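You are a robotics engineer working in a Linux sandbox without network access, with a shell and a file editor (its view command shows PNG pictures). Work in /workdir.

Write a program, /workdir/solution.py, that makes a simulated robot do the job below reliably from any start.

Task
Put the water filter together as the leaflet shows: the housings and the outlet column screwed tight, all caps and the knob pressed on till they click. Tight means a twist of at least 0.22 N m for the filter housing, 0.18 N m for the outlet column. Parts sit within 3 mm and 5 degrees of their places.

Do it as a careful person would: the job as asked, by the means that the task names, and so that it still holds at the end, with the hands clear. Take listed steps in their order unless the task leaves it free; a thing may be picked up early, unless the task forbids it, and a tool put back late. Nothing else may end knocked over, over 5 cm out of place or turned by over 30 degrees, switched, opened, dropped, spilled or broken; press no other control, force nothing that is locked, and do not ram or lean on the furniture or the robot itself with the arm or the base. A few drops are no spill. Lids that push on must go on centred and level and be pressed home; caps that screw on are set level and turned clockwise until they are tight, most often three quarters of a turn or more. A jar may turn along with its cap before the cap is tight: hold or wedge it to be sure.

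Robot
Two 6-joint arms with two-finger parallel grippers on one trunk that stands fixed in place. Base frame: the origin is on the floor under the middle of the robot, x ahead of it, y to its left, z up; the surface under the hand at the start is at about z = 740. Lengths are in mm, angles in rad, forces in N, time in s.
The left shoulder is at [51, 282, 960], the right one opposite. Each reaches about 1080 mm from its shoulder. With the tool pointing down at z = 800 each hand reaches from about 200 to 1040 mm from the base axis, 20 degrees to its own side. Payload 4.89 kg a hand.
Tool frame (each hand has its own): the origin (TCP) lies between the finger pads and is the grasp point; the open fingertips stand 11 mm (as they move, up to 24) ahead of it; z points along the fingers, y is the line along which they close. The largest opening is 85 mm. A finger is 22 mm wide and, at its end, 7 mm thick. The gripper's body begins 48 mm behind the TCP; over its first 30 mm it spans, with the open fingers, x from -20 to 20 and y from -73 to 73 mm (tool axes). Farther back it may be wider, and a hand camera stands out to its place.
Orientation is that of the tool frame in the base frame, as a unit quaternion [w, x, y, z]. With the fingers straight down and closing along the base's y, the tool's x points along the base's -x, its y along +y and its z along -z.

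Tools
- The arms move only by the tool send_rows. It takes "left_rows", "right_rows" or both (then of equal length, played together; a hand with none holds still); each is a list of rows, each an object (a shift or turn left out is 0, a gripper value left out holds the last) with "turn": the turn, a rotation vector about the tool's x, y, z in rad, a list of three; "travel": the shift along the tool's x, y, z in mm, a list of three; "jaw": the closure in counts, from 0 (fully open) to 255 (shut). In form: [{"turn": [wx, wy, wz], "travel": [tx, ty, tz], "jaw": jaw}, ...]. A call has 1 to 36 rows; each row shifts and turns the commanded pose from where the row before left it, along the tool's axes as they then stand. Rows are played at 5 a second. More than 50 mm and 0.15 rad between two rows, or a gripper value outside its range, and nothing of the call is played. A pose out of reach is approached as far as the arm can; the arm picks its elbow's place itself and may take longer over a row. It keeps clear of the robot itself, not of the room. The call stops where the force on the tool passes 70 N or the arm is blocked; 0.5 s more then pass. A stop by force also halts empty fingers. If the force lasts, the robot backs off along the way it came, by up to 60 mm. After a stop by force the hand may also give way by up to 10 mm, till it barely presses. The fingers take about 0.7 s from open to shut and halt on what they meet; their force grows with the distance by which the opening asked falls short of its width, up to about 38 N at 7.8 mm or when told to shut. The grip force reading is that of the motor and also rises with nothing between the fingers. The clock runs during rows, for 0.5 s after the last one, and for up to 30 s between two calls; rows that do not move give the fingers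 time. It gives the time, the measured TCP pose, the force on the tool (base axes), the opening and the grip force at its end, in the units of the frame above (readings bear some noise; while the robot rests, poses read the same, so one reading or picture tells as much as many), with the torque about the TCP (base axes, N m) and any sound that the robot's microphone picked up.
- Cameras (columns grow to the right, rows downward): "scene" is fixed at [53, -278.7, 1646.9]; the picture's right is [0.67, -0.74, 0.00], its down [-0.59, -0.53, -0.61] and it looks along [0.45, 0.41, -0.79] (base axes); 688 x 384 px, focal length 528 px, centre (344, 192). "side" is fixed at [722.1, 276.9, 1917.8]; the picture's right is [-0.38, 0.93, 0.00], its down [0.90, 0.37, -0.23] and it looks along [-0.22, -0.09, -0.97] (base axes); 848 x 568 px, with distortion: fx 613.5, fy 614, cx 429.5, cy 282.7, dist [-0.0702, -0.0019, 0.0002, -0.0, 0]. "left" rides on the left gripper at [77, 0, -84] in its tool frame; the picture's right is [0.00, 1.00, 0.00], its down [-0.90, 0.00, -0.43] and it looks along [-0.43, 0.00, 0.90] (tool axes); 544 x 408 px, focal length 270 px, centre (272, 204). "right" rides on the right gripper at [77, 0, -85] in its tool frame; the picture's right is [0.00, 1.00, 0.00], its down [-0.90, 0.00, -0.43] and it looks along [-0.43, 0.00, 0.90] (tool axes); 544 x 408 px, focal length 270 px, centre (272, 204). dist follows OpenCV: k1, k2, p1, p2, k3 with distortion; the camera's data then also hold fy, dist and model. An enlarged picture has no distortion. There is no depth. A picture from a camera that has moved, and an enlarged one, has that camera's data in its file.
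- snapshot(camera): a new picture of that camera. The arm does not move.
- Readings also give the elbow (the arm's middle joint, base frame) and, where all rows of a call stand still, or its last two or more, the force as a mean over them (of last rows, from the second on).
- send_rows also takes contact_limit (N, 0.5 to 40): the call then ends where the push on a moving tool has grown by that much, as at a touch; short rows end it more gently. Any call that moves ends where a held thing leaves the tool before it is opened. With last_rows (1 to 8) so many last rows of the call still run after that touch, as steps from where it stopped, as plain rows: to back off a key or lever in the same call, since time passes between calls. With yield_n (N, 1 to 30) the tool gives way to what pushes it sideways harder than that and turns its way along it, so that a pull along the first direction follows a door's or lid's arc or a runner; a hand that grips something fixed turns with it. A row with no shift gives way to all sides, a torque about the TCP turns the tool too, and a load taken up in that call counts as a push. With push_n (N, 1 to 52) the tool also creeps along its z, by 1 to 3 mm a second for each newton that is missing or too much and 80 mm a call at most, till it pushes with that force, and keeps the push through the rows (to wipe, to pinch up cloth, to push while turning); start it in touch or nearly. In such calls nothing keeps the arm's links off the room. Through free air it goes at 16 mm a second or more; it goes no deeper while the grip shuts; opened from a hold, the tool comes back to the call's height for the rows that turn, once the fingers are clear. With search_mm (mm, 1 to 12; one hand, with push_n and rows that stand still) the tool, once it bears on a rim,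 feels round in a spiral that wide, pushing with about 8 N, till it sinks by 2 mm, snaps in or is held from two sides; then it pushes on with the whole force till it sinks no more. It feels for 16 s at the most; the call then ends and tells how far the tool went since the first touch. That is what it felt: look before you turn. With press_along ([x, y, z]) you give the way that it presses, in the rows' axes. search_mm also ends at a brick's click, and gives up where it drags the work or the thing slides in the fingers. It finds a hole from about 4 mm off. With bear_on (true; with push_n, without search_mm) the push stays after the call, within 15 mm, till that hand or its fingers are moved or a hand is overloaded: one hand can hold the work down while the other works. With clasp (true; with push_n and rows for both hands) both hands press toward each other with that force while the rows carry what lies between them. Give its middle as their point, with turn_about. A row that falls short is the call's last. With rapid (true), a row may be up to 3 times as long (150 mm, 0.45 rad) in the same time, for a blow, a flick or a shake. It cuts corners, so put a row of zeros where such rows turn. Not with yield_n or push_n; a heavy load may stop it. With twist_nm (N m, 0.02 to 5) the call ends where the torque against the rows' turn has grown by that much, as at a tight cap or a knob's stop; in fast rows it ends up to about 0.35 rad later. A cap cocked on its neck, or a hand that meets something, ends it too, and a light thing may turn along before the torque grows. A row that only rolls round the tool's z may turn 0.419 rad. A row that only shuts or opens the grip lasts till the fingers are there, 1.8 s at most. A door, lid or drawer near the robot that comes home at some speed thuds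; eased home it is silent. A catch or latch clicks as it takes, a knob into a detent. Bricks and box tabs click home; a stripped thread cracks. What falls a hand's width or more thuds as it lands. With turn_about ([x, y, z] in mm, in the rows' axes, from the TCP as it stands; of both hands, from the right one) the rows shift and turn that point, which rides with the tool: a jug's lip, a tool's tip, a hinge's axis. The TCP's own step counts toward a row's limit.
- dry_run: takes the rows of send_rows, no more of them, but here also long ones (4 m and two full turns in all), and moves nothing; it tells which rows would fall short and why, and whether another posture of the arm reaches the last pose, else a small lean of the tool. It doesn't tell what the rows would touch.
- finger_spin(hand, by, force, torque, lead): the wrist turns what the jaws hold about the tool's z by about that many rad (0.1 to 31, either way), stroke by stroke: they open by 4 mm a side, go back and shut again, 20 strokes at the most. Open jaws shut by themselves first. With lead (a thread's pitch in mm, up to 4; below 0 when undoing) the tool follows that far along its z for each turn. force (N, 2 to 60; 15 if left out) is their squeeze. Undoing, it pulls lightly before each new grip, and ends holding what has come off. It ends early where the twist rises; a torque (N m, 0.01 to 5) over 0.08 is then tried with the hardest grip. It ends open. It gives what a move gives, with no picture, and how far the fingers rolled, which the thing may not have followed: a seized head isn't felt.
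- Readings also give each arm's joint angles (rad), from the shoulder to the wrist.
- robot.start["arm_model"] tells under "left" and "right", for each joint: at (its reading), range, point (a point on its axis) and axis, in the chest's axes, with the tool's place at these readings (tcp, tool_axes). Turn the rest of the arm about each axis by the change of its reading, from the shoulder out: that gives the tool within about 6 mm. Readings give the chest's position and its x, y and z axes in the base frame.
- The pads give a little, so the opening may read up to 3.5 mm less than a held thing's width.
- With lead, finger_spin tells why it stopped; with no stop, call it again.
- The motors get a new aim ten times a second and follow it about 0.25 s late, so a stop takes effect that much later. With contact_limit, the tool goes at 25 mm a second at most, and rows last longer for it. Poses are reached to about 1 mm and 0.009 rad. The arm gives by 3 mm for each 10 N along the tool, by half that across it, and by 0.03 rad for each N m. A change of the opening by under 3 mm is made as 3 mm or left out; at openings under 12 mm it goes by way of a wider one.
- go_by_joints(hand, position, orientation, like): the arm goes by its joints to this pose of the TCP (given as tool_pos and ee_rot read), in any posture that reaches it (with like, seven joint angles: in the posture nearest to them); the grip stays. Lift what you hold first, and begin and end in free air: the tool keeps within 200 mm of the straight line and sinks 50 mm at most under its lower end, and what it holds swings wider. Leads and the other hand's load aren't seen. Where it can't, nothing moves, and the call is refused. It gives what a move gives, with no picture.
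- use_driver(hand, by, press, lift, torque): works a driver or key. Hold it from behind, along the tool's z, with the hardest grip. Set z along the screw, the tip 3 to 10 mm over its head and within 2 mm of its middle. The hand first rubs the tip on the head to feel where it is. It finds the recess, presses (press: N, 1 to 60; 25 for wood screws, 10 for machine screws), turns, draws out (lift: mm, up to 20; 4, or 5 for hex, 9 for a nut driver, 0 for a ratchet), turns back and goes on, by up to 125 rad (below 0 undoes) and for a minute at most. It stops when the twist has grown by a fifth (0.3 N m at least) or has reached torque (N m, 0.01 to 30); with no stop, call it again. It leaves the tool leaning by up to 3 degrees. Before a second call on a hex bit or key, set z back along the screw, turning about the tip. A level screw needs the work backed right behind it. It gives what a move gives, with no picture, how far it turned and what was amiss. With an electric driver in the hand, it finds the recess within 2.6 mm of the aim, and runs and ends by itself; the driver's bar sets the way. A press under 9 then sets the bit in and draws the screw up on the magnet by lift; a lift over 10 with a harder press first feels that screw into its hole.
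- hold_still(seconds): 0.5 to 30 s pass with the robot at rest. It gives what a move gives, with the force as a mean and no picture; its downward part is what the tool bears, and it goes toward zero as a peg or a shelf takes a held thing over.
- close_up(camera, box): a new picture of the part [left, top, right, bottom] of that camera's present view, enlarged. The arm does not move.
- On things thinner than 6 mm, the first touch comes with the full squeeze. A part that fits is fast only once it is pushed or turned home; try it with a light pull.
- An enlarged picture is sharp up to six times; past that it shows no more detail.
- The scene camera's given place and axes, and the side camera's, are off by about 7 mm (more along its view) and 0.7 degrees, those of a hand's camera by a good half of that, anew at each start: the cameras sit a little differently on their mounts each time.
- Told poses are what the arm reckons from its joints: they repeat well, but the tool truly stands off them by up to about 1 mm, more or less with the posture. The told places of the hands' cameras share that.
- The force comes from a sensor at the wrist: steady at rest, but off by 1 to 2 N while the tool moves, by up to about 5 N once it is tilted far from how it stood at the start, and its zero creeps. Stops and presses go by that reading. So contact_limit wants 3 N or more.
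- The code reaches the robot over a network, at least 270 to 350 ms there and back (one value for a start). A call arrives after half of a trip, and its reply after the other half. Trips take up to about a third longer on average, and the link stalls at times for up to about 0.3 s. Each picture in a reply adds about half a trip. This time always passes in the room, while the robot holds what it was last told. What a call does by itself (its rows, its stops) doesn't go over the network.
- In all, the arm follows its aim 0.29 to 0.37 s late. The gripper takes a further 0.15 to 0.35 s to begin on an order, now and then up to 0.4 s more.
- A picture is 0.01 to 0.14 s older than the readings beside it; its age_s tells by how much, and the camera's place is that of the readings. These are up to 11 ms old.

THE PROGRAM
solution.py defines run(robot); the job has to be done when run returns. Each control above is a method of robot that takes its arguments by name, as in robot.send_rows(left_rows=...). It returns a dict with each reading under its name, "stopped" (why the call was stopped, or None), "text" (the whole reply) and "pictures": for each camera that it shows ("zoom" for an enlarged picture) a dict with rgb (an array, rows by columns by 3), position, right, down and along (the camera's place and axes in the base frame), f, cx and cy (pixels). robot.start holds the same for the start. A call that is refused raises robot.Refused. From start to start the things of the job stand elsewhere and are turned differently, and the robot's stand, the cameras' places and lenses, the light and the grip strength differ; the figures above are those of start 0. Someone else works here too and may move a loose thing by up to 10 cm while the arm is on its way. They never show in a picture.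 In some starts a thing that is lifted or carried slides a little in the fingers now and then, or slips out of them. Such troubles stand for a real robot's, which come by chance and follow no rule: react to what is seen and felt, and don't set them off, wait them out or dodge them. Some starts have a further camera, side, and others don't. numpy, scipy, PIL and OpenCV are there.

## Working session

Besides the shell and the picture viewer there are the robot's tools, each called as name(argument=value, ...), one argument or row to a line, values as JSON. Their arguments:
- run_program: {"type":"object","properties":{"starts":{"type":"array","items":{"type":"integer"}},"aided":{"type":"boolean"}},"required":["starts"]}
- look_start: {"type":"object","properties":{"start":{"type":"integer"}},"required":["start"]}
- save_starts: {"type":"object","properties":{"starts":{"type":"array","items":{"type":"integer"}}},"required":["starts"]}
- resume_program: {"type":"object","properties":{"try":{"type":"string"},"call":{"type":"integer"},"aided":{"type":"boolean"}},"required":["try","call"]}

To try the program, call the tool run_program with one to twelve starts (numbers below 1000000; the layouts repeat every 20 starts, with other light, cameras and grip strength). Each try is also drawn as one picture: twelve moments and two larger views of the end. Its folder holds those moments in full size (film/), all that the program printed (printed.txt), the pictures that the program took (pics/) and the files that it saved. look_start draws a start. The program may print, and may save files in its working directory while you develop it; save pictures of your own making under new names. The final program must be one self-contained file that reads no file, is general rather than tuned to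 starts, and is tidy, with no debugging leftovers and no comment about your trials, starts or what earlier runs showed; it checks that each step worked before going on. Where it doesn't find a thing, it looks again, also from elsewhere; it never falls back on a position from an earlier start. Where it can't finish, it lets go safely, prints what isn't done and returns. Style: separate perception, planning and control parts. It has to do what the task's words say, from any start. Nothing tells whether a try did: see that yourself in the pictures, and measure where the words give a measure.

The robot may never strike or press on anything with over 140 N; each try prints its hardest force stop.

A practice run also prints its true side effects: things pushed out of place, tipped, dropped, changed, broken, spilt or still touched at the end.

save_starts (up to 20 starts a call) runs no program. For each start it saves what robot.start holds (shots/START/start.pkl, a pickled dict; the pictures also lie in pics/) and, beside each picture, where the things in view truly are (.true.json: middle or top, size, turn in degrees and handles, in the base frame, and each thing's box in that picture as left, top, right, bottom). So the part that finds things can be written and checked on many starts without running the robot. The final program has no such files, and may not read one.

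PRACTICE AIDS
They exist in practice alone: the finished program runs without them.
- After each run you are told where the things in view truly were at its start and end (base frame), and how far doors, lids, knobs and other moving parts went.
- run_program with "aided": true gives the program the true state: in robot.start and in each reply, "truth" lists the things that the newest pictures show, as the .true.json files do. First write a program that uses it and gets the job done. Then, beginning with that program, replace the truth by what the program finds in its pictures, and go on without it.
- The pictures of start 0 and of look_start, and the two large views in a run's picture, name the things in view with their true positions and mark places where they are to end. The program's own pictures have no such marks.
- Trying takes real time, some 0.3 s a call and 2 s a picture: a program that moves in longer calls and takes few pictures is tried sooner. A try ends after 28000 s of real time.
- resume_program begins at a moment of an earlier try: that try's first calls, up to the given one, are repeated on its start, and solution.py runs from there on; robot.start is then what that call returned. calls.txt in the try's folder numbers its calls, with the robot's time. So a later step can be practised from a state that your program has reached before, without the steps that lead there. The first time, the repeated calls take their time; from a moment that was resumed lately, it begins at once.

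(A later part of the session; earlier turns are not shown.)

```bash
cd /workdir && cat src/24_survey.py src/26_measure.py src/28_scene.py
```

```text
# --------------------------------------------------------------------------------------
# Perception: what stands where on the table
# --------------------------------------------------------------------------------------

CELL = 2.5
GRID_X, GRID_Y = np.arange(120.0, 1080.0, CELL), np.arange(-620.0, 950.0, CELL)
GRID = np.stack([*np.meshgrid(GRID_X, GRID_Y, indexing="ij"), np.full((len(GRID_X), len(GRID_Y)), TABLE_Z)], -1)
LEAFLET_LEAN, LEAFLET_LENGTH = 0.52, 330.0
TALLEST_THING = 160.0


def stencil(size, yaw, inside):
    """A kernel over the grid that averages the cells for which inside(along, across) holds."""
    line = CELL * np.arange(-math.ceil(size / CELL), math.ceil(size / CELL) + 1)
    x, y = np.meshgrid(line, line, indexing="ij")
    kernel = inside(x * math.cos(yaw) + y * math.sin(yaw), y * math.cos(yaw) - x * math.sin(yaw))
    return kernel.astype(np.float32) / max(kernel.sum(), 1)


def annulus(inner, outer):
    return stencil(outer, 0, lambda a, b: (np.hypot(a, b) >= inner) & (np.hypot(a, b) <= outer))


def bar(yaw, start, end, half_width, hollow=0.0):
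    size = math.hypot(max(abs(start), abs(end)), half_width)
    return stencil(size, yaw, lambda a, b: (a >= start) & (a <= end) & (abs(b) <= half_width) & (abs(b) >= hollow))


def border(yaw, half_length, half_width, gap, breadth):
    def inside(a, b):
        out = np.maximum(np.abs(a) - half_length, np.abs(b) - half_width)
        return (out >= gap) & (out <= gap + breadth)
    return stencil(math.hypot(half_length, half_width) + 1.5 * max(gap + breadth, 0), yaw, inside)


def contrast(plane, inside, outside):
    """For each cell the plane's mean under one kernel less that under another."""
    size = max(len(inside), len(outside))
    inside, outside = (np.pad(kernel, (size - len(kernel)) // 2) for kernel in (inside, outside))
    return cv2.filter2D(plane, -1, inside - outside, borderType=cv2.BORDER_CONSTANT)


def best_over(yaws, score):
    scores = np.stack([score(yaw) for yaw in yaws])
    return scores.max(0), np.asarray(yaws)[scores.argmax(0)]


def peaks(score, spacing, least, count):
    """Grid indices of the highest maxima that lie apart from each other."""
    score, found = score.astype(np.float32), []
    while len(found) < count and score.max() > least:
        row, column = np.unravel_index(score.argmax(), score.shape)
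        found.append((row, column))
        cv2.circle(score, (int(column), int(row)), round(spacing / CELL), -1.0, -1)
    return found


def front_edge(cells, depth):
    """The frame of the straight near edge of a region of the grid, and the points on that edge."""
    columns = np.flatnonzero(cells.any(0))
    points = GRID[cells[:, columns].argmax(0), columns]
    points = points[np.abs(points[:, 0] - np.percentile(points[:, 0], 35)) < depth]
    slope, offset = least_squares(lambda c: points[:, 0] - c[0] * points[:, 1] - c[1],
                                  (0.0, np.median(points[:, 0])), loss="cauchy", f_scale=2.0).x
    frame = upright((offset, 0.0), 0.0, -math.atan(slope))
    return frame, frame.to_local(points)


def within(table, inset):
    return (np.abs(table.at.to_local(GRID)[..., :2]) < table.half[:2] - inset).all(-1)


class Relief:
    """Whatever stands on the table up to the given heights over the grid, as a solid."""
    STEP = 2 * CELL

    def __init__(self, heights):
        self.heights = heights
        coarse = ndimage.maximum_filter(heights, 2)[::2, ::2]
        levels = np.arange(self.STEP / 2, TALLEST_THING + 70, self.STEP)
        self.field = np.float32(ndimage.distance_transform_edt(coarse[..., None] < levels, self.STEP) - self.STEP / 2)
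        self.at = Pose(GRID[0, 0] + UP * self.STEP / 2)
        self.sphere = np.zeros(3), 1e5

    def distance(self, q):
        above = np.maximum(q[:, 2] - self.STEP * (self.field.shape[2] - 1), 0)
        return above + ndimage.map_coordinates(self.field, q.T / self.STEP, order=1, mode="nearest")


class Survey:
    """Wide views of the table, laid over each other on level planes."""

    def __init__(self, views, tone):
        self.views = views
        self.masks = [colour_masks(view, tone[view.hand]) for view in views]
        self.clear = [unhidden(view, view.hand_pieces) for view in views]

    def ignore(self, pieces):
        """Leaves out of what follows the pixels that these known things cover."""
        self.clear = [clear & unhidden(view, pieces) for view, clear in zip(self.views, self.clear)]

    def layers(self, colour, height):
        """Each view's mask on the plane at that height, and where the view sees that plane."""
        layers = []
        for view, masks, clear in zip(self.views, self.masks, self.clear):
            lens = np.array([[view.f, 0, view.centre[0]], [0, view.f, view.centre[1]], [0, 0, 1]])
            to_pixels = lens @ np.c_[CELL * view.pose.R.T[:, [1, 0]], view.pose.to_local(GRID[0, 0] + UP * height)]
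            layers.append([cv2.warpPerspective(image, to_pixels, GRID.shape[1::-1],
                                               flags=cv2.INTER_LINEAR | cv2.WARP_INVERSE_MAP)
                           for image in np.float32([masks[colour], clear])])
        values, seen = np.moveaxis(layers, 1, 0)
        return values * (seen > 0.9), seen > 0.9

    def plane(self, colour, *heights):
        sums = np.sum([[layer.sum(0) for layer in self.layers(colour, height)] for height in heights], 0)
        return (sums[0] / (sums[1] + 0.15 * len(heights))).astype(np.float32)

    def empty(self, height):
        """The cells at that height through which a view sees bare table, and the cells seen at all."""
        values, seen = self.layers("table", height)
        return cv2.GaussianBlur(values.max(0), (0, 0), 0.8) > 0.6, seen.any(0)

    def table_top(self):
        """A block for the table as far as it has been seen."""
        labels, count = ndimage.label(ndimage.binary_opening(self.empty(0.0)[0], np.ones((5, 5))))
        sizes = np.bincount(labels.ravel())[1:]
        cells = np.isin(labels, 1 + np.flatnonzero(sizes >= 0.05 * sizes.max()))
        frame, _ = front_edge(cells, 40.0)
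        (_, right, _), (far, left, _) = np.percentile(frame.to_local(GRID[cells]), (0, 99.99), axis=0)
        return placed([block((0, far), (right, left), (-60, 0))], frame)[0]

    def leaflets(self, table):
        """The leaning sheets at the back of the table."""
        bare, seen = self.empty(0.0)
        back = within(table, 0) & (table.at.to_local(GRID)[..., 0] > table.half[0] - 300)
        covered = back & seen & ~ndimage.binary_opening(bare, np.ones((3, 3)))
        labels, count = ndimage.label(ndimage.binary_opening(covered, np.ones((20, 60))))
        sheets = []
        for label in range(1, count + 1):
            frame, edge = front_edge(labels == label, 20.0)
            sheet = block((-CELL, 170), (edge[:, 1].min() - CELL, edge[:, 1].max() + CELL), (0, LEAFLET_LENGTH))
            sheets += placed([sheet], Pose(frame.p, frame.R @ turn((0, LEAFLET_LEAN, 0))))
        return sheets

    def heights(self, table, known=()):
        """How high things can reach on each cell, leaving out the known solids."""
        bare, seen = self.empty(0.0)
        covered = seen & ~bare & within(table, 8) & (distance_to(known, GRID + UP * 10) > 9)
        covered = ndimage.binary_opening(covered, np.ones((4, 4)))
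        heights = np.zeros(covered.shape, np.float32)
        for height in np.arange(10.0, TALLEST_THING + 1, 10.0):
            heights[covered] = height
            covered &= ~self.empty(height)[0]
        tall = ndimage.maximum_filter(heights * (heights > 45), 7)
        return np.maximum(heights, tall)

    def nearest_views(self, point, count):
        def worth(i):
            uv = self.views[i].project(point)
            seen = self.views[i].contains(uv, 15) and self.clear[i][int(uv[1]), int(uv[0])]
            return np.linalg.norm(self.views[i].pose.p - point) + (0 if seen else 1e4)
        order = sorted(range(len(self.views)), key=worth)
        return [self.views[i] for i in order[:count] if worth(i) < 1e4]

    def base(self, allowed, model):
        """The fit of the base, told from other white things by the model of what stands on it."""
        white = self.plane("white", DECK)
        score, yaws = best_over(np.arange(0, math.pi, math.pi / 48), lambda yaw: contrast(
            white, border(yaw, 180, 50, -22, 18), border(yaw, 180, 50, 6, 16)))
        fits = [fit_solid(views, model, [upright(GRID[i], 0, yaws[i] + flip)], (10, 10, 0, 0, 0, 0.05), 10)
                for i in peaks(score * allowed, 60, 0.2, 2) for flip in (0, math.pi)
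                if (views := self.nearest_views(GRID[i] + UP * DECK, 3))]
        return max(fits, key=lambda fit: fit.support, default=None)

    def standing_score(self, kind, level):
        if kind is SPOUT:
            hub, arm = self.plane("chrome", level + 20), self.plane("chrome", level + 27)
            score, yaws = best_over(np.arange(0, 2 * math.pi, math.pi / 36), lambda yaw: contrast(
                arm, bar(yaw, 30, 85, 4), bar(yaw, 30, 85, 14)))
            return contrast(hub, annulus(7, 15), annulus(21, 30)) + score, yaws
        scores = []
        for patch in kind.patches:
            count = math.ceil((patch.high - patch.low) / 25)
            plane = self.plane(patch.colour, *(level + np.linspace(patch.low, patch.high, 2 * count + 1)[1::2]))
            inside = annulus(patch.bore, max(patch.radius - 1, patch.bore + 3))
            scores.append(contrast(plane, inside, annulus(patch.radius + 4, patch.radius + 12) * patch.stands_out))
            if kind is SEAL:
                scores = [2 * np.minimum(scores[0], contrast(plane, inside, annulus(14, 21)))]
        return jointly(scores), np.zeros(GRID.shape[:2])

    def lying_score(self, kind, level):
        planes = [self.plane(patch.colour, level + kind.radius) for patch in kind.patches]

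        def score(yaw):
            scores = []
            for plane, patch in zip(planes, kind.patches):
                start, end = patch.low - kind.height / 2, patch.high - kind.height / 2
                around = bar(yaw, start - 8, end + 8, patch.radius + 10) * patch.stands_out
                scores.append(contrast(plane, bar(yaw, start, end, patch.radius), around))
            return 2 * jointly(scores)
        return best_over(np.arange(0, math.pi * len(planes), math.pi / 18), score)

    def room_round(self, radius):
        """For each cell the share of its surroundings that may be bare table or lie before the table."""
        bare, seen = self.empty(0.0)
        before = np.cumsum(ndimage.maximum_filter1d(bare, 41, axis=1), 0) == 0
        return cv2.filter2D((bare | ~seen | before).astype(np.float32), -1, annulus(radius + 4, radius + 20))

    def candidates(self, kind, expected, fallen):
        """Places that look like a part of this kind; a fallen one may lie anyhow."""
        levels = {0.0, kind.rest, DECK} if fallen else {kind.rest}
        leans = {math.pi / 2 if kind is HOUSING else 0.0}
        if fallen and not (kind.is_ring or kind is SPOUT):
            leans = {0.0, math.pi / 2}
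        for level, lean in itertools.product(levels, leans):
            score, yaws = (self.lying_score if lean else self.standing_score)(kind, level)
            if level == 0 and not lean:
                score = score * np.maximum(ramp(self.room_round(kind.radius), 0.3, 0.6), 0.7 * fallen)
            for i in peaks(score * expected, kind.radius + 14, 0.12, kind.count + 3):
                for slide in (0.0, -9.0, 9.0) if lean and len(kind.patches) > 1 else (0.0,):
                    yield Part(kind, resting(kind, GRID[i] + slide * heading(yaws[i]), lean, yaws[i], level), expected[i])

    def find(self, kind, expected, known, fallen=False):
        """The parts of this kind that the views show apart from the known solids, the likeliest first.

        expected tells for each cell how well such a part may be there.
        """
        found = []
        for part in self.candidates(kind, expected * (distance_to(known, GRID + UP * (DECK + 5), 5.0) > 3), fallen):
            if views := self.nearest_views(part.middle, 3):
                fit = fit_part(part, views, 6.0, known)
                looks = likeness(Part(kind, fit.pose), self.views, self.masks, self.clear)
                found.append(Part(kind, fit.pose, part.score * looks * math.sqrt(fit.support)))
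        chosen = []
        for part in sorted(found, key=lambda part: -part.score):
            if all(flat_distance(part.middle, other.middle) > 1.6 * kind.radius for other in chosen):
                chosen.append(part)
        return chosen

    def kit(self, table, base, leaflets):
        """All parts of the kit that are seen, and the heights of what else covers the table."""
        known, parts = placed([SLAB] + BASE_MODEL, base) + leaflets, []
        expected = within(table, 0) * ramp(np.linalg.norm(GRID - base.p, axis=2), 850, 600)
        self.ignore(known)
        for kind in KINDS:
            found = self.find(kind, expected, known)[:kind.count]
            pieces = [piece for part in found for piece in part.pieces]
            self.ignore(pieces)
            parts, known = parts + found, known + pieces
        return parts, self.heights(table, known)


def fit_part(part, views, reach, others):
    """Fit a part that rests on something level."""
    turns = part.kind is SPOUT or abs(part.pose.axis[2]) < 0.9
    yaws = (0.0, -0.12, 0.12) if turns and part.kind is not SPOUT else (0.0,)
    model = placed(part.kind.model, Pose(part.pose.p - part.middle, part.pose.R))
    guesses = [Pose(part.middle, turn(UP * yaw)) for yaw in yaws]
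    fit = fit_solid(views, model, guesses, (reach, reach, 0.3, 0, 0, 0.15 * turns), reach, others)
    return replace(fit, pose=fit.pose @ Pose(part.pose.p - part.middle, part.pose.R))


# --------------------------------------------------------------------------------------
# Perception: close measurements
# --------------------------------------------------------------------------------------

def calibrate(stations, base):
    """A hand camera's true pose on its mount, relative to the told one, from views of the bosses.

    stations are lists of views taken with the TCP at one place; base is roughly known.
    """
    sightings = []
    for station, views in enumerate(stations):
        for view, boss in itertools.product(views, BOSSES):
            if view.contains(view.project(base.to_world(boss.at.p + UP * BOSS_TOP)), 20):
                fit = fit_solid([view], [boss], [base], (10, 10, 5, 0, 0, 0), 12, size_sigma=0)
                points, tangents = view.outline(placed([boss], fit.pose))
                if fit.support > 0.45:
                    sightings.append((view, station, fit.pose.to_local(points), view.match_edges(points, tangents, 1.5)))

    def unpack(x):
        return Pose(x[:3], turn(x[3:6])), Pose(base.p + [x[6], x[7], 0], turn(UP * x[8]) @ base.R), x[9:].reshape(-1, 3)

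    def residuals(x):
        correction, pose, offsets = unpack(x)
        terms = [x[:3] / 5, x[3:6] / 0.008, x[6:9] / (20, 20, 0.1), x[9:] / 0.25]
        for view, station, points, (edges, normals, weight) in sightings:
            error = dot(view.project(pose.to_world(points) + offsets[station], view.told @ correction) - edges, normals)
            terms.append(error / np.sqrt(1 + np.abs(error)) * np.sqrt(weight * 30 / len(error)) / 0.4)
        return np.concatenate(terms)

    return unpack(least_squares(residuals, np.zeros(9 + 3 * len(stations))).x)[:2]


def likelier(expected, other, lead):
    """The expected fit, unless the other has more support by that lead."""
    return other if other.support > expected.support + lead else expected


def fit_held(view, tool, kind, hold):
    """Where a held part lies in the tool's frame; it is taken to have stayed unless it has clearly slid."""
    model = placed(kind.model, hold)
    if kind.squash:
        model = [replace(piece, squash=1 - kind.squash / kind.width) for piece in model]
    droop = 0.08 if kind.aside else 0.006
    twist = 0.1 if kind is SPOUT else 0.04 if kind.aside else 0.0
    size_sigma = 0.03 if kind.squash else 0.005
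    stayed = fit_solid([view], model, [tool], (0.4, 0.4, 0.5, droop, 0.015, twist), 3.0, (), tool.R, size_sigma)
    guesses = [tool @ Pose(np.zeros(3), turn((0.0, tilt, 0.0))) for tilt in (0.0, -0.1, 0.1, -0.22, 0.22, -0.36, 0.36)]
    slid = fit_solid([view], model, guesses, (2.5, 0.6, 5.0, droop, 0.1, twist), 10.0, (), tool.R, size_sigma)
    fit = likelier(stayed, slid, 0.0 if np.linalg.norm(stayed.pose.p - tool.p) > 2.0 else 0.06)
    return replace(fit, pose=tool.inverse() @ fit.pose @ hold)


def fit_seated(view, kind, seat, others):
    """Where a part lies that has been let go on its guide; a ring may hang cocked."""
    twist, lean = 0.15 * (kind is SPOUT), 0.1 if kind.is_ring else 0.01
    home = fit_solid([view], kind.model, [seat], (0.5, 0.5, 0.7, 0.01, 0.01, twist), 2.0, others)
    guesses = [seat.shifted(UP * rise) for rise in (4.0, 8.0, 12.0, 16.0)]
    if kind.is_ring:
        guesses += [Pose(seat.p + UP * rise, turn(tilt * heading(yaw)))
                    for rise, tilt in ((8.0, 0.3), (13.0, 0.15)) for yaw in np.arange(8) * math.pi / 4]
    return likelier(home, fit_solid([view], kind.model, guesses, (1, 1, 4, lean, lean, twist), 2.0, others), 0.06)


def shows_socket(view, part):
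    """Whether a cap that is taken for upright has its hole on top."""
    radius, top = part.kind.socket, part.kind.height
    rim = Round(((radius, top - 0.1), (radius, top)), rims=((radius, top),), sides=False)
    return fit_solid([view], [rim], [part.pose], (0.5, 0.5, 0.3, 0, 0, 0), 1.0, size_sigma=0.02).support > 0.3


def fit_guide(view, base, stack, guide, others):
    """The base's pose as the stack at one place shows it, and as the guide on top alone does."""
    whole = fit_solid([view], stack, [base], (6, 6, 0.4, 0, 0, 0), 12.0, others)
    if any(guide is piece for piece in BASE_MODEL):
        return whole, whole.pose
    wider = placed([piece for piece in stack if piece.radius > guide.radius + 1], whole.pose)
    alone = fit_solid([view], [guide], [whole.pose], (1, 1, 0.3, 0, 0, 0), 1.2, others + wider)
    return whole, alone.pose if alone.support > LEAST_SUPPORT else whole.pose


class Scene:
    """What is known of the workplace. The poses of the fitted parts are in the base's frame."""
    ROBOT_STAND = [block((-200, 165), (-510, 510), (0, 799))] + [
        rod((60, side * 420, 799), (60, side * 420, 1030), 76.0) for side in (-1, 1)]

    def __init__(self, table, leaflets, base, heights):
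        self.table, self.base = table, base
        depth, length, _ = table.half
        walls = [block((depth, depth + 200), (-2000, 2000), (0, 1500)),
                 block((-2000, 2000), (length, length + 200), (0, 1500))]
        self.leaflets, self.left_wall = leaflets, table.at.p[1] + length
        self.walls = placed(walls, table.at)
        self.relief, self.rail = Relief(heights), []
        self.loose, self.fitted = [], []

    def add_kit(self, parts, heights):
        """Takes in the parts found; what covers the table round those in holders is the low holder."""
        self.loose = list(parts)
        for part in parts:
            if part.kind.holder:
                reach, height = part.kind.holder
                near = np.linalg.norm((GRID - part.pose.p)[..., :2], axis=2) < reach
                heights = np.where(near, np.minimum(heights, height), heights)
        self.relief = Relief(heights)
        rings = np.array([part.pose.p for part in parts if part.kind.is_ring])
        if len(rings) > 2:
            middle = rings.mean(0)
            frame = upright(middle, 0.0, yaw_of(np.linalg.svd(rings - middle)[2][0]))
            along = frame.to_local(rings)[:, 0]
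            self.rail = placed([block((along.min() - 35, along.max() + 35), (-7, 7), (0, SEAL.rest))], frame)

    def loose_of(self, kind):
        return [part for part in self.loose if part.kind is kind]

    def lacks(self, kind):
        """Whether a part of this kind is neither fitted nor known to lie anywhere."""
        return sum(part.kind is kind for part in self.loose + self.fitted) < kind.count

    def is_on_table(self, point):
        return (np.abs(self.table.at.to_local(point))[:2] < self.table.half[:2]).all()

    def assembly(self, x=None):
        """The pieces on the base in its own frame; with x, those at that place only."""
        pieces = BASE_MODEL + [piece for part in self.fitted for piece in part.pieces]
        return [piece for piece in pieces if x is None or flat_distance(piece.at.p, (x, 0)) < 1]

    def on_table(self, without=None):
        loose = [piece for part in self.loose if part is not without for piece in part.pieces]
        return self.leaflets + placed(self.assembly(), self.base) + loose

    def things(self, without=None):
        return self.walls + self.on_table(without)

    def ground(self):
        """The solids that fingertips may come close to from above."""
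        return [self.table, self.relief] + self.rail + placed([SLAB], self.base)

    @contextlib.contextmanager
    def supposing(self, gone, instead):
        """For a while, the scene without some of its loose parts and with others instead."""
        loose, self.loose = self.loose, [part for part in self.loose if part not in gone] + instead
        try:
            yield
        finally:
            self.loose = loose
```

```bash
cd /workdir && cat src/30_arm.py src/32_plan.py
```

```text
# ======================================================================================
# Planning: the arm's postures, grasps and paths
# ======================================================================================

LINK_RADII = np.array([42.0, 42.0, 44.0, 44.0, 62.0, 64.0, 60.0])


def distance_to_line(points, start, end):
    along = end - start
    share = np.clip(dot(points - start, along) / dot(along, along), 0, 1)
    return np.linalg.norm(points - start - share[..., None] * along, axis=-1)


def angle_about(a, b, axis):
    return np.arctan2(dot(np.cross(a, b), axis), dot(a, b) - dot(a, axis) * dot(b, axis))


class Kinematics:
    """Closed-form joint angles and link places of one arm, in the posture that it starts in."""

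    def __init__(self, model, chest):
        used = [i for i, (low, high) in enumerate(model["range"]) if high > low]
        self.at = np.array(model["at"])[used]
        self.range = np.array(model["range"])[used]
        self.points = chest.to_world(np.array(model["point"])[used])
        self.axes = unit(np.array(model["axis"])[used] @ chest.R.T)
        self.tool = Pose(chest.to_world(model["tcp"]), chest.R @ np.array(model["tool_axes"]).T)
        root, shoulder, elbow, wrist, second, last = self.points
        normal = self.axes[1]
        centre = last + self.axes[5] * ((second - last) @ self.axes[5])
        self.setback = (self.tool.p - centre) @ self.tool.axis
        self.sideways = [(p - root) @ normal for p in (shoulder, elbow, wrist, centre)]
        self.wrist_length = (wrist - centre) @ self.axes[4]
        self.limbs = [v - normal * (v @ normal) for v in (elbow - shoulder, wrist - elbow)]
        self.flip = np.sign(np.cross(normal, self.axes[5]) @ self.axes[4])
        self.spin_sign = np.sign(self.axes[5] @ self.tool.axis)

    def solve(self, positions, rotations):
        """Joint angles (n, 6), whether each pose is in easy reach, and the ends of the links (n, 7, 2, 3)."""
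        root, normal0 = self.points[0], self.axes[1]
        tool_x, tool_z = rotations[:, :, 0], rotations[:, :, 2]
        centre = positions - self.setback * tool_z
        offset = centre - root
        away = np.hypot(offset[:, 0], offset[:, 1])
        bearing = np.arctan2(offset[:, 1], offset[:, 0]) - np.arcsin(np.clip(self.sideways[3] / away, -1, 1))
        ahead = np.stack([np.cos(bearing), np.sin(bearing), 0 * bearing], 1)
        normal = np.cross(UP, ahead)
        last_axis = self.spin_sign * tool_z
        crossed = np.cross(normal, last_axis)
        wrist_axis = self.flip * unit(crossed + 1e-9)
        wrist = centre + self.wrist_length * wrist_axis + (self.sideways[2] - self.sideways[3]) * normal
        upper, fore = (np.linalg.norm(limb) for limb in self.limbs)
        out, rise = dot(wrist - root, ahead), (wrist - root)[:, 2]
        span = np.hypot(out, rise)
        slope = np.arctan2(rise, out) + np.arccos(np.clip((upper**2 + span**2 - fore**2) / (2 * upper * span), -1, 1))
        upper_limb = upper * (np.cos(slope)[:, None] * ahead + np.sin(slope)[:, None] * UP)
        fore_limb = out[:, None] * ahead + rise[:, None] * UP - upper_limb
        pitches = [angle_about(UP, new, normal) - angle_about(UP, old, normal0) for new, old in
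                   ((upper_limb, self.limbs[0]), (fore_limb, self.limbs[1]), (wrist_axis, self.axes[4]))]
        changes = np.stack([
            angle_about(normal0, normal, self.axes[0]), pitches[0], pitches[1] - pitches[0],
            (pitches[2] - pitches[1]) * np.sign(self.axes[3] @ normal0),
            angle_about(normal, last_axis, wrist_axis) - angle_about(normal0, self.axes[5], self.axes[4]),
            angle_about(wrist_axis, tool_x, last_axis) - angle_about(self.axes[4], self.tool.R[:, 0], self.axes[5])], 1)
        middle = self.range.mean(1)
        joints = middle + wrap(self.at + changes - middle)
        easy = ((joints > self.range[:, 0] + 0.08) & (joints < self.range[:, 1] - 0.08)).all(1)
        easy &= (span < 0.985 * (upper + fore)) & (away > 190) & (np.linalg.norm(crossed, axis=1) > 0.4)
        elbow = root + upper_limb + self.sideways[1] * normal
        inward = np.sign(self.sideways[3]) * normal
        shoulder = root + self.sideways[0] * normal
        links = ((positions - 150 * tool_z, centre - 25 * tool_z),
                 (centre, centre + 1.25 * self.wrist_length * wrist_axis),
                 (centre + self.wrist_length * wrist_axis, wrist - 32 * inward),
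                 (wrist, elbow),
                 (elbow - 30 * inward, elbow + 160 * inward),
                 (shoulder - 140 * inward, shoulder + 20 * inward),
                 (shoulder, shoulder + upper_limb))
        return joints, easy, np.moveaxis(np.array(links), 2, 0)

    def solids(self, pose, margin):
        """The arm and its hand at a tool pose, thickened by the margin."""
        links = self.solve(pose.p[None], pose.R[None])[2][0]
        rods = [rod(a - radius * unit(b - a), b + radius * unit(b - a), radius + margin)
                for (a, b), radius in zip(links, LINK_RADII)]
        return rods + [rod(pose.to_world(UP * 25), pose.to_world(-UP * 150), 95 + margin)]


SURVEY_Z = 1100.0
GRIP_DEPTH = 14.0
RAISE = 48.0
MOST_TILT = 1.0
YAWS = np.arange(24) * math.pi / 12
SMALL_PITCHES = (0.0, 0.2, -0.2, 0.35, -0.35)
STEEP_PITCHES = (0.5, -0.5, 0.65, -0.65, 0.8, -0.8, 0.95, -0.95)
FOLDED_ELBOW = 2.66


class NoWay(Exception):
    """The planner finds no way to do what is asked."""


def tool_rotation(yaw, pitch=0.0):
    return turn(UP * yaw) @ turn((0.0, pitch, 0.0)) @ DOWN


@functools.cache
def hand_skin(opening):
    return skin(hand_model(opening))


def loaded_skin(kind, hold):
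    return np.r_[hand_skin(round(kind.width)), skin(placed(kind.model, hold))]


def hold_for(kind, pitch, spin, floors):
    """The pose of a part in the frame of a tool that leans by pitch from the part's downward axis.

    floors are (lean, gap): with the part leaning so, the fingertips stay that far over its lowest point.
    """
    slant = abs(math.sin(pitch))
    crossing = (1 - slant) * (kind.tips + GRIP_DEPTH) + slant * max(kind.tips, kind.height / 2)
    depth = min(GRIP_DEPTH, (crossing - kind.tips) / math.cos(pitch)) if abs(pitch) < 0.5 else GRIP_DEPTH
    if abs(pitch) > 2.0:
        crossing = kind.height - crossing
    for lean, gap in floors:
        tilt = min(abs(wrap(pitch + lean)), abs(wrap(pitch - lean)), MOST_TILT)
        over_floor = np.interp(lean, (0, math.pi / 2, math.pi), (crossing, kind.radius, kind.height - crossing))
        depth = min(depth, (over_floor - gap - 11 * math.sin(tilt)) / math.cos(tilt))
    rotation = tool_rotation(spin, pitch)
    tcp = UP * crossing + rotation[:, 2] * (depth - tip_reach(kind.width)) + rotation[:, 1] * kind.aside
    return Pose(tcp, rotation).inverse()


def tools_for(kind, pose, hold):
    """The tool poses, fingers closing about level and not tilted too far, that hold a part so at that pose."""
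    if kind is SPOUT:
        rotations = [pose.R]
    elif abs(pose.axis[2]) > 0.985:
        rotations = [turn(UP * yaw) @ turn((0.0, math.pi * (pose.axis[2] < 0), 0.0)) for yaw in YAWS]
    else:
        rotations = [turn(UP * (yaw_of(pose.axis) + flip)) @ turn((0.0, sign * pose.lean, 0.0)) @ turn(UP * roll)
                     for flip, sign in ((0, 1), (math.pi, -1)) for roll in (0.0, 0.15, -0.15, 0.28, -0.28)]
    tools = [Pose(pose.p, rotation) @ hold.inverse() for rotation in rotations]
    return [tool for tool in tools if -tool.axis[2] >= math.cos(MOST_TILT)]


def along_tool(hold):
    """Whether a held part's axis lies so close to the tool's that the wrist can turn it."""
    return hold.axis[2] < -math.cos(0.04) and flat_distance(hold.p - hold.axis * hold.p[2] / hold.axis[2], (0, 0)) < 3.0


def fingertip_height(tool, kind):
    """How far over the table the lowest point of the fingers is, while they hold such a part."""
    return tool.to_world(hand_skin(round(kind.width)))[:, 2].min() - TABLE_Z


def fingertips_at(point, pitch):
    """The tool poses, leaning by pitch, at which the lowest edge of the shut fingertips is at the point."""
    edge = Pose(np.array([11.0 * np.sign(pitch), 0, -tip_reach(0.0)]))
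    return [Pose(point, tool_rotation(yaw, pitch)) @ edge for yaw in YAWS]


def close_view(part):
    """The middle and the size of a picture that shows a part closely."""
    if part.kind is SPOUT:
        return part.pose.to_world((40.0, 0.0, 20.0)), 150.0
    return part.middle, 1.1 * math.hypot(2 * part.kind.radius, part.kind.height) + 30


def sweep(start, end, extra_turn=0.0, step=45.0, bulge=np.zeros(3)):
    """Poses after start up to end, a row apart; extra_turn about the vertical takes the long way round."""
    swing = wrap(yaw_of(end.R[:, 1]) - yaw_of(start.R[:, 1])) + extra_turn
    rest = turn_of(start.R.T @ turn(-UP * swing) @ end.R)
    length = np.linalg.norm(end.p - start.p) + math.pi * np.linalg.norm(bulge)
    count = math.ceil(max(length / step, (abs(swing) + np.linalg.norm(rest)) / 0.14, 1e-3))
    return [Pose(start.p + share * (end.p - start.p) + math.sin(math.pi * share) * bulge,
                 turn(UP * share * swing) @ start.R @ turn(share * rest)) for share in np.arange(1, count + 1) / count]


def approach_rise(part):
    """How far over its grasp the open hand waits, so that the fingertips clear the part's top."""
    return max(RAISE, abs(part.pose.axis[2]) * (part.kind.height - part.kind.tips) + 20)


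def descent(start, end):
    """Poses straight down to end, closer together at the heights where things stand."""
    between = Pose(at_height(end.p, np.clip(TABLE_Z + TALLEST_THING + 50, end.p[2], start.p[2])), end.R)
    return sweep(start, between) + sweep(between, end, step=16.0)


def hover_rise(step, hold, stack_top):
    """How far over its seat a held part waits, so that the camera sees past it to the guide."""
    camera_height = (hold.inverse() @ CAMERA).p[2]
    needed = step.kind.radius + min(step.guide.radius, 8.0) + 2
    sight = 30.0 if step.kind is SEAL else min(camera_height * needed / (CAMERA.p[0] - needed), 85.0)
    return max(step.entry + sight, stack_top + 22) - step.seat


@dataclass
class Transfer:
    """Taking a part with one hand to its seat or, if staged, to a free spot from where it gets there."""
    hand: str
    part: Part
    hold: Pose
    pick: Pose
    opening: float
    cost: float
    place: Pose = None
    staged: bool = False


@dataclass
class Nudge:
    """Drawing a part out of a tight place with the shut fingertips on its top."""
    hand: str
    part: Part
    start: Pose
    shift: np.ndarray


class Planner:
    """Plans for one arm at a time, with the other at its rest. shunned holds what has proved to be blocked."""

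    def __init__(self, scene, kinematics):
        self.scene, self.kinematics, self.shunned, self.shunned_spots = scene, kinematics, [], []
        self.rest = {"left": Pose(np.array([330.0, min(520.0, scene.left_wall - 230), SURVEY_Z]), DOWN),
                     "right": Pose(np.array([330.0, -480.0, SURVEY_Z]), DOWN)}
        self.other_arm = {hand: kinematics[other].solids(self.rest[other], 30.0) for hand, other in (HANDS, HANDS[::-1])}

    def clearance(self, hand, poses, body, without=None):
        """For each tool pose the room round the body's points and the arm (below 0 out of reach), and the joints."""
        positions, rotations = np.array([pose.p for pose in poses]), np.array([pose.R for pose in poses])
        joints, easy, links = self.kinematics[hand].solve(positions, rotations)
        room = np.full(len(poses), -50.0)
        if easy.any():
            points = positions[easy, None] + np.einsum("nij,mj->nmi", rotations[easy], body)
            starts, ends = links[easy, :, :1], links[easy, :, 1:]
            spheres, radii = starts + np.linspace(0, 1, 7)[:, None] * (ends - starts), LINK_RADII[:, None]
            things, ground, other_arm = self.scene.things(without), self.scene.ground(), self.other_arm[hand]
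            over_ground = distance_to(ground, points, 25.0).min(1)
            room[easy] = np.min([
                distance_to(things + self.scene.ROBOT_STAND + other_arm, points, 25.0).min(1),
                np.where(over_ground > 0.2, distance_to(ground, points + UP * 6, 25.0).min(1), -1),
                (distance_to(things + ground, spheres[:, :5], 100.0) - radii[:5]).min((1, 2)) - 6,
                (distance_to(other_arm, spheres, 120.0) - radii).min((1, 2)) - 24,
                distance_to_line(points[:, ::4], starts[:, -1], ends[:, -1]).min(1) - LINK_RADII[-1] - 20], axis=0)
        return room, joints

    def costs(self, hand, tools, rises, opening, without=None):
        """How awkward it is to come straight down to each tool pose; infinite where it cannot be done."""
        poses = [tool.shifted(UP * rise) for tool in tools for rise in rises]
        room, joints = self.clearance(hand, poses, hand_skin(round(opening)), without)
        room, roll = room.reshape(len(tools), -1).min(1), joints[::len(rises), 5]
        fold = np.maximum(joints[::len(rises), 2] - FOLDED_ELBOW, 0)
        slant = np.abs([tool.R[2, 1] for tool in tools])
        blocked = [sum(whose == hand and flat_distance(pose.p, tool.p) < 30 and angle_between(pose, tool) < 0.4
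                       for whose, pose in self.shunned) for tool in tools]
        cost = 0.2 * (10 - np.minimum(room, 10)) + 0.12 * roll ** 2 + 12 * fold + 4 * slant + 5 * np.array(blocked)
        return np.where(room >= 2.0, cost, np.inf)

    def best_pick(self, hand, part, hold):
        """Cost, tool pose and opening of the best way to take a part with this hold."""
        tools, best = tools_for(part.kind, part.pose, hold), (np.inf, None, None)
        for spare, penalty in ((14.0 if part.kind.aside else 20.0, 0.0), (9.0, 0.7)):
            if tools and best[0] > penalty + 0.5:
                opening = part.kind.width + spare
                costs = penalty + self.costs(hand, tools, (0, 15, 30, approach_rise(part)), opening, part)
                best = min(best, (costs.min(), tools[costs.argmin()], opening), key=lambda option: option[0])
        return best

    def stack_top(self, step):
        return max(piece.at.p[2] + piece.span[1] for piece in self.scene.assembly(step.x))

    def best_mount(self, hand, step, hold, without):
        """Cost and tool pose of the best way to bring a part with this hold to its seat."""
        seat = seat_pose(self.scene.base, step, step.seat)
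        tools, top = tools_for(step.kind, seat, hold), hover_rise(step, hold, self.stack_top(step))
        if not tools:
            return np.inf, None
        lowest = step.entry + 4 - fingertip_height(tools[0], step.kind) if step.kind.is_ring else 0.0
        rises = np.linspace(lowest, top, 2 + int((top - lowest) / 25))
        costs = self.costs(hand, tools, rises, step.kind.width + 11, without)
        guide = seat_pose(self.scene.base, step, step.entry).p
        others = [piece for piece in self.scene.things(without) if flat_distance(piece.at.p, guide) > 1]
        for i in np.flatnonzero(np.isfinite(costs)):
            sight = np.linspace(guide, (tools[i] @ CAMERA).p + UP * top, 30)
            costs[i] += 0.25 * (10 - np.clip(distance_to(others, sight).min(), -10, 10))
        return costs.min(), tools[costs.argmin()]

    @staticmethod
    def holds(part, pitches, put_lean=None):
        on_rail = part.kind.is_ring and abs(part.level - part.kind.rest) < 2
        floors = [(part.pose.lean, -5.0 if on_rail else 1.0)] + ([] if put_lean is None else [(put_lean, -1.0)])
        spins = [side + swing for side in (0, math.pi) for swing in (0, -0.5, 0.5)] if part.kind is SPOUT else [0.0]
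        return [(pitch, hold_for(part.kind, pitch, spin, floors)) for pitch in pitches for spin in spins]

    def direct(self, step, part, hand_costs):
        """The best transfer that takes an upright part straight to its seat, or None."""
        best = None
        pitches = (0.0,) if step.fixing == "screw" else SMALL_PITCHES
        for hand, (pitch, hold) in itertools.product(HANDS, self.holds(part, pitches) if part.pose.lean < 0.17 else ()):
            cost = hand_costs[hand] + (15 if part.kind.is_ring else 6) * abs(pitch)
            if best is None or cost + 0.5 < best.cost:
                pick_cost, pick, opening = self.best_pick(hand, part, hold)
                mount_cost, place = self.best_mount(hand, step, hold, part) if pick else (np.inf, None)
                if cost + pick_cost + mount_cost < (best.cost if best else np.inf):
                    best = Transfer(hand, part, hold, pick, opening, cost + pick_cost + mount_cost, place)
        return best

    def picks(self, part, hand_costs, lean):
        """The ways to take a part so that it can be put down upright (lean 0) or on its side, the best first."""
        halfway, picks = (part.pose.lean + lean) / 2, []
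        tiers = (SMALL_PITCHES, STEEP_PITCHES) if abs(part.pose.lean - lean) < 0.4 else ((0.0, 0.17, -0.17),)
        for offsets in tiers:
            for hand, offset, sign in itertools.product(HANDS, offsets, (1, -1) if halfway > 0.2 else (1,)):
                for _, hold in self.holds(part, (sign * (halfway + offset),), lean):
                    cost, pick, opening = self.best_pick(hand, part, hold)
                    if pick:
                        picks.append(Transfer(hand, part, hold, pick, opening, cost + hand_costs[hand] + 3 * abs(offset)))
            if any(pick.cost < 2.0 for pick in picks):
                break
        return sorted(picks, key=lambda pick: pick.cost)

    def free_spots(self, kind, near, without):
        """Bare places on the table, the roomy ones close to the given points first."""
        spots = GRID[::14, ::14][within(self.scene.table, 55 + kind.radius)[::14, ::14]]
        solids = self.scene.things(without) + self.scene.ground()[1:]
        solids += [rod(at_height(spot, TABLE_Z), at_height(spot, TABLE_Z + 60), 70.0) for spot in self.shunned_spots]
        room = np.min([distance_to(solids, spots + UP * height, 120.0) for height in (8, 60)], axis=0) - kind.radius
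        detour = sum(np.linalg.norm((spots - point)[:, :2], axis=1) for point in near)
        detour += 5 * np.maximum(70 - room, 0) + 2 * np.maximum(spots[:, 1] - self.scene.left_wall + 260, 0)
        return [spots[i] for i in np.argsort(detour) if room[i] > 22]

    def best_put(self, hand, kind, pose, hold, without):
        """Cost and tool pose of the best way to put a held part down at that pose."""
        tools = tools_for(kind, pose, hold)
        costs = self.costs(hand, tools, (3, 25, RAISE + 20), kind.width + 16, without) if tools else [np.inf]
        return min(costs), tools[np.argmin(costs)] if tools else None

    def staged(self, step, part, hand_costs, lean, spots):
        """The best transfer that puts a part on one of the spots, so that it gets on from there; or None."""
        kind, best = part.kind, None
        picks = self.picks(part, hand_costs, lean)[:6]
        yaws = (0.0, math.pi, math.pi / 2, -math.pi / 2) if lean or kind is SPOUT else (0.0,)
        for rank, (spot, yaw) in enumerate(itertools.product(spots[:8] + spots[8:120:4], yaws)):
            if not picks or best and best.cost < picks[0].cost + 1.0 + 0.25 * rank / len(yaws):
                break
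            there = Part(kind, resting(kind, spot, lean, yaw))
            if distance_to(self.scene.things(part) + self.scene.ground()[1:], skin(there.pieces)).min() < 20:
                continue
            for pick in picks:
                put_cost, place = self.best_put(pick.hand, kind, there.pose, pick.hold, part)
                if put_cost < 3.0:
                    with self.scene.supposing([part], [there]), contextlib.suppress(NoWay):
                        onward = self.picks(there, hand_costs, 0.0) if lean else [self.direct(step, there, hand_costs)]
                        cost = pick.cost + put_cost + (onward[0].cost / 2 if any(onward) else np.inf)
                        if cost < (best.cost if best else np.inf):
                            ends = (pose.shifted(UP * RAISE) for pose in (pick.pick, place))
                            self.route(pick.hand, *ends, loaded_skin(kind, pick.hold), there)
                            best = replace(pick, cost=cost, place=place, staged=True)
                    break
        return best

    def restaged(self, step, part, hand_costs, shun=()):
        """A transfer that stands a part up, or else lays it down, on a free spot away from the given points; or None."""
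        spots = self.free_spots(part.kind, (part.middle, seat_pose(self.scene.base, step, 0.0).p), part)
        spots = [spot for spot in spots if all(flat_distance(spot, point) > 170 for point in shun)]
        for lean in [0.0] * (part.pose.lean < 2.2) + [math.pi / 2] * (part.pose.lean > 0.4):
            fresh = [spot for spot in spots if abs(part.pose.lean - lean) > 0.4 or flat_distance(spot, part.middle) > 60]
            if option := self.staged(step, part, hand_costs, lean, fresh):
                return option
        return None

    def onward(self, step, hand_costs):
        """A transfer that brings a part for this step to its seat, or nearer to it; or None."""
        goal = seat_pose(self.scene.base, step, 0.0).p
        parts = sorted(self.scene.loose_of(step.kind), key=lambda part: flat_distance(part.middle, goal))
        options = [option for part in parts if (option := self.direct(step, part, hand_costs))]
        if options:
            return min(options, key=lambda option: option.cost)
        return next((option for part in parts if (option := self.restaged(step, part, hand_costs))), None)

    def clearing(self, step, hand_costs):
        """A transfer that puts aside a part that stands in this step's way, or None."""
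        points = [seat_pose(self.scene.base, step, 0.0).p] + [part.middle for part in self.scene.loose_of(step.kind)]

        def gap(part):
            return min(flat_distance(part.middle, point) for point in points) - part.middle[2] + TABLE_Z

        near = sorted((part for part in self.scene.loose if part.kind is not step.kind and gap(part) < 110), key=gap)
        for count in range(1, len(near) + 1):
            with self.scene.supposing(near[:count], []):
                helps = self.onward(step, hand_costs)
            for part in near[:count][::-1] if helps else ():
                its_step = [other for other in leaflet_steps() if other.kind is part.kind][-1]
                if option := self.restaged(its_step, part, hand_costs, points):
                    return option
        return None

    def nudge(self, part):
        """A way to draw a low or lying part to where there is more room round it, or None."""
        kind, lying = part.kind, abs(part.pose.axis[2]) < 0.7
        solids, body = self.scene.things(part) + self.scene.ground()[1:], skin(part.pieces) + UP * 2
        shifts = [45.0 * heading(yaw) for yaw in YAWS if not lying or abs(heading(yaw) @ part.pose.axis) < 0.3]
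        shifts = [shift for shift in shifts if self.scene.is_on_table(part.middle + 2 * shift) and
                  distance_to(solids, body + shift / 3).min() > distance_to(solids, body).min() - 2]
        top = at_height(part.middle, 2 * part.middle[2] - TABLE_Z - part.level)
        for shift in sorted(shifts, key=lambda shift: -distance_to(solids, body + shift).mean())[:3]:
            for pitch, hand in itertools.product(SMALL_PITCHES + STEEP_PITCHES[:4], HANDS):
                tools = fingertips_at(top + unit(shift) * kind.aside, pitch)
                costs = self.costs(hand, tools, (3, 20, RAISE), 0.0, part) + np.abs([tool.R[:, 1] @ unit(shift) for tool in tools])
                costs += self.costs(hand, [tool.shifted(shift) for tool in tools], (3, RAISE), 0.0, part)
                if np.isfinite(costs.min()) and (lying or kind.height < 30):
                    return Nudge(hand, part, tools[costs.argmin()], shift)
        return None

    def next_move(self, step, busy_hand):
        """The transfer or nudge that takes this step on."""
        hand_costs = {hand: 0.0 if hand == busy_hand else 0.4 for hand in HANDS}
        move = self.onward(step, hand_costs) or self.clearing(step, hand_costs)
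        move = move or next(filter(None, map(self.nudge, self.scene.loose_of(step.kind))), None)
        if move is None:
            raise NoWay(f"no grasp reaches the {step.kind.name}")
        return move

    def setting_down(self, hand, kind, hold, near):
        """A tool pose that stands a held part, or else lays it, on a free spot."""
        spots = self.free_spots(kind, (near,), None)[:60]
        for lean in (0.0, math.pi / 2):
            options = [self.best_put(hand, kind, resting(kind, spot, lean), hold, None) for spot in spots]
            costs = [cost + 0.04 * rank for rank, (cost, _) in enumerate(options)]
            if np.isfinite(costs).any():
                return options[np.argmin(costs)][1]
        raise NoWay(f"no free spot for the {kind.name}")

    def touch(self, hand, step, tool, side):
        """A pose near the tool's at which the shut fingertips lie on the seated part.

        That is at its middle or, if the guide stands out there, beside the guide toward side.
        """
        top = seat_pose(self.scene.base, step, step.seat + step.kind.height).p
        if step.is_pierced:
            options = [[Pose(top + (step.guide.radius + 12.4) * heading(side + swing) + UP * tip_reach(0.0),
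                             tool_rotation(side + swing + flip)) for flip in (0.0, math.pi)]
                       for swing in (0.0, 0.4, -0.4, 0.8, -0.8, 1.6, -1.6)]
        else:
            options = [fingertips_at(top, pitch) for pitch in SMALL_PITCHES]
        for tools in options:
            costs = self.costs(hand, tools, (18, 30, RAISE), 0.0)
            costs += 0.2 * np.array([angle_between(option, tool) for option in tools])
            if np.isfinite(costs.min()):
                return tools[costs.argmin()]
        raise NoWay(f"no room to press on the {step.kind.name}")

    def viewpoint(self, hand, point):
        """A tool pose from which the camera has a wide view of the table round the point, or None."""
        for back, z in ((0, 1030), (0, 1080), (70, 1030), (70, 1080), (150, 1030), (220, 1030)):
            position = (max(point[0] - back, 290), min(point[1], self.scene.left_wall - 210), z)
            pose = Pose(np.array(position, float), tool_rotation(0.0, 0.12 if back < 100 else 0.0))
            if self.clearance(hand, [pose], hand_skin(85))[0][0] > 15:
                return pose
        return None

    def route(self, hand, start, goal, body, without=None):
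        """The legs of a clear path: up as little as will do, across, and down."""
        middle, lowest, best = (start.p + goal.p) / 2, min(start.p[2], goal.p[2]), (-1.0, None)
        inward = min(self.scene.left_wall - 330 - middle[1], 0.0)
        bulges = np.array([(0, 0, 0), (430 - middle[0], inward, 0), (600 - middle[0], inward, 0)])
        for height, bulge in itertools.product(np.arange(lowest, max(lowest + 1, 1170), 25.0), bulges):
            above = [Pose(at_height(pose.p, max(height, pose.p[2])), pose.R) for pose in (start, goal)]
            for extra_turn in (0.0, 2 * math.pi, -2 * math.pi):
                across = sweep(*above, extra_turn, bulge=bulge)
                legs = [sweep(start, above[0]), across, descent(above[1], goal)]
                poses = [start] + [pose for leg in legs for pose in leg]
                joints, easy, _ = self.kinematics[hand].solve(np.array([pose.p for pose in poses]),
                                                              np.array([pose.R for pose in poses]))
                if easy[2:].all() and np.abs(np.diff(joints, axis=0)).max() < 1.0:
                    dense = [pose for a, b in zip([above[0]] + across, across) for pose in sweep(a, b, step=20.0)]
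                    room = self.clearance(hand, dense, body, without)[0].min()
                    down = self.clearance(hand, sweep(above[1], goal, step=20.0), body, without)[0].min()
                    if down >= 1.0 and room > best[0] + 2:
                        best = room, legs
                    break
            if best[0] >= 18.0:
                break
        if best[1] is None:
            raise NoWay("no clear path")
        return best[1]
```

```bash
cd /workdir && cat src/40_control.py src/90_run.py
```

```text
# ======================================================================================
# Control: one arm
# ======================================================================================

MOST_ROWS = 36
STILL = {"travel": [0.0, 0.0, 0.0]}


class Setback(Exception):
    """Something went otherwise than planned; the step can be tried again."""


class Slip(Setback):
    """The held part has left the fingers."""


class Arm:
    """Moves one hand. aim is the pose last commanded, pose the one measured.

    load is (kind, hold), the hold being the part's pose in the tool's frame; grasp is the hold as it was taken.
    """

    def __init__(self, robot, hand):
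        self.robot, self.hand = robot, hand
        self.correction, self.load, self.grasp, self.heard = Pose(np.zeros(3)), None, None, ""
        self.note(robot.start)
        self.aim, self.asked_opening = self.pose, self.opening

    def note(self, reply):
        w, x, y, z = reply[f"{self.hand}_ee_rot"]
        self.pose = Pose(np.array(reply[f"{self.hand}_tool_pos"], float), Rotation.from_quat([x, y, z, w]).as_matrix())
        self.opening, self.grip = reply[f"{self.hand}_opening"], reply[f"{self.hand}_grasp_force"]
        self.stopped = reply["stopped"]
        self.heard += str(reply.get("heard") or "")

    def jaw(self, opening):
        self.asked_opening = opening
        return round(255 * (1 - min(opening, FULL_OPENING) / FULL_OPENING))

    def play(self, rows, **options):
        for first in range(0, len(rows), MOST_ROWS):
            self.note(self.robot.send_rows(**{f"{self.hand}_rows": rows[first:first + MOST_ROWS]}, **options))
            if self.load and "left the tool" in (self.stopped or ""):
                kind, self.load, self.aim = self.load[0], None, self.pose
                raise Slip(f"the {kind.name} has slipped out")
            if self.stopped:
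                break

    def follow(self, legs, opening=None, **options):
        """Goes along lists of poses, pausing between them; tells whether it got to the end."""
        rows = []
        for leg in legs:
            if np.linalg.norm(leg[-1].p - self.aim.p) < 0.02 and np.allclose(leg[-1].R, self.aim.R, atol=2e-4):
                continue
            rows += [STILL] * bool(rows)
            for pose in leg:
                change, self.aim = self.aim.inverse() @ pose, pose
                rows.append({"travel": change.p.tolist(), "turn": turn_of(change.R).tolist()})
        if opening is not None and opening != self.asked_opening:
            rows = [dict((rows or [STILL])[0], jaw=self.jaw(opening))] + rows[1:]
        if not rows:
            return True
        self.play(rows, **options)
        error = self.aim.inverse() @ self.pose
        apart, twisted = np.linalg.norm(error.p), np.linalg.norm(turn_of(error.R))
        if self.stopped or apart > 2.5 or twisted > 0.03:
            self.aim = self.pose
        return not self.stopped and apart < 22 and twisted < 0.1

    def move(self, goal, pace=30.0):
        if not self.follow([sweep(self.aim, goal, step=pace)]):
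            raise Setback(f"the {self.hand} arm was held up: {self.stopped or 'it fell short'}")

    def rise(self, by, pace=20.0):
        self.move(self.aim.shifted(UP * by), pace)

    def lower(self, by, limit=7.0, pace=3.0):
        """Goes down gently until something is touched; tells whether that happened."""
        return not self.follow([sweep(self.aim, self.aim.shifted(-UP * by), step=pace)], contact_limit=limit)

    def settle(self, goal, within, point=np.zeros(3)):
        """Corrects the aim until a point of the tool's frame stands over where it does at the goal."""
        for _ in range(5):
            error, twist = goal.to_world(point) - self.pose.to_world(point), turn_of(goal.R @ self.pose.R.T)
            if math.hypot(*error[:2]) < within and abs(error[2]) < 1.5 and np.linalg.norm(twist) < 0.015:
                break
            gain = 0.7 if np.linalg.norm(error) < 1.5 else 1.0
            rotation = turn(0.8 * twist * (np.linalg.norm(twist) >= 0.012)) @ self.aim.R
            self.move(Pose(self.aim.to_world(point) + gain * error - rotation @ point, rotation))

    def push(self, force, seconds, **options):
        """Pushes straight down with that force."""
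        self.play([STILL] * round(5 * seconds), push_n=force, press_along=(-self.aim.R[2]).tolist(), **options)
        self.aim = self.pose

    def set_opening(self, opening):
        self.play([{"jaw": self.jaw(opening)}])

    def spin(self, by, lead, torque):
        """Screws in what the fingers are round; tells whether the twist rose to the torque."""
        self.note(self.robot.finger_spin(hand=self.hand, by=by, force=25, torque=torque, lead=lead))
        self.aim, self.asked_opening = self.pose, self.opening
        return "twist" in (self.stopped or "")

    def look(self, point=None, size=None):
        """A view from the hand's camera: the whole of it, or enlarged to size mm round a point."""
        if point is None:
            picture = self.robot.snapshot(camera=self.hand)["pictures"][self.hand]
        else:
            q = (self.pose @ CAMERA @ self.correction).to_local(point)
            half = PICTURE_SIZE / 2 * np.clip(LENS_F * size / q[2] / PICTURE_SIZE[1], 0.17, 1.0)
            middle = np.clip(PICTURE_SIZE / 2 + LENS_F * q[:2] / q[2], half, PICTURE_SIZE - half)
            box = np.r_[middle - half, middle + half].tolist()
            picture = self.robot.close_up(camera=self.hand, box=box)["pictures"]["zoom"]
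        in_view = placed(hand_model(self.opening + 1)[:7], self.pose)
        if point is None and self.load:
            in_view += self.carried.pieces
        return View(picture, self.hand, self.correction, in_view)

    @property
    def carried(self):
        kind, hold = self.load
        return Part(kind, self.pose @ hold)


def run(robot):
    job, steps = Job(robot), leaflet_steps()
    try:
        job.survey()
        while steps:
            job.do(steps[0])
            steps.pop(0)
        print("The filter is put together.")
    except (Setback, NoWay, robot.Refused) as trouble:
        print(f"Stopped: {trouble}. Not fitted: {', '.join(step.kind.name for step in steps)}.")
    job.withdraw()
```

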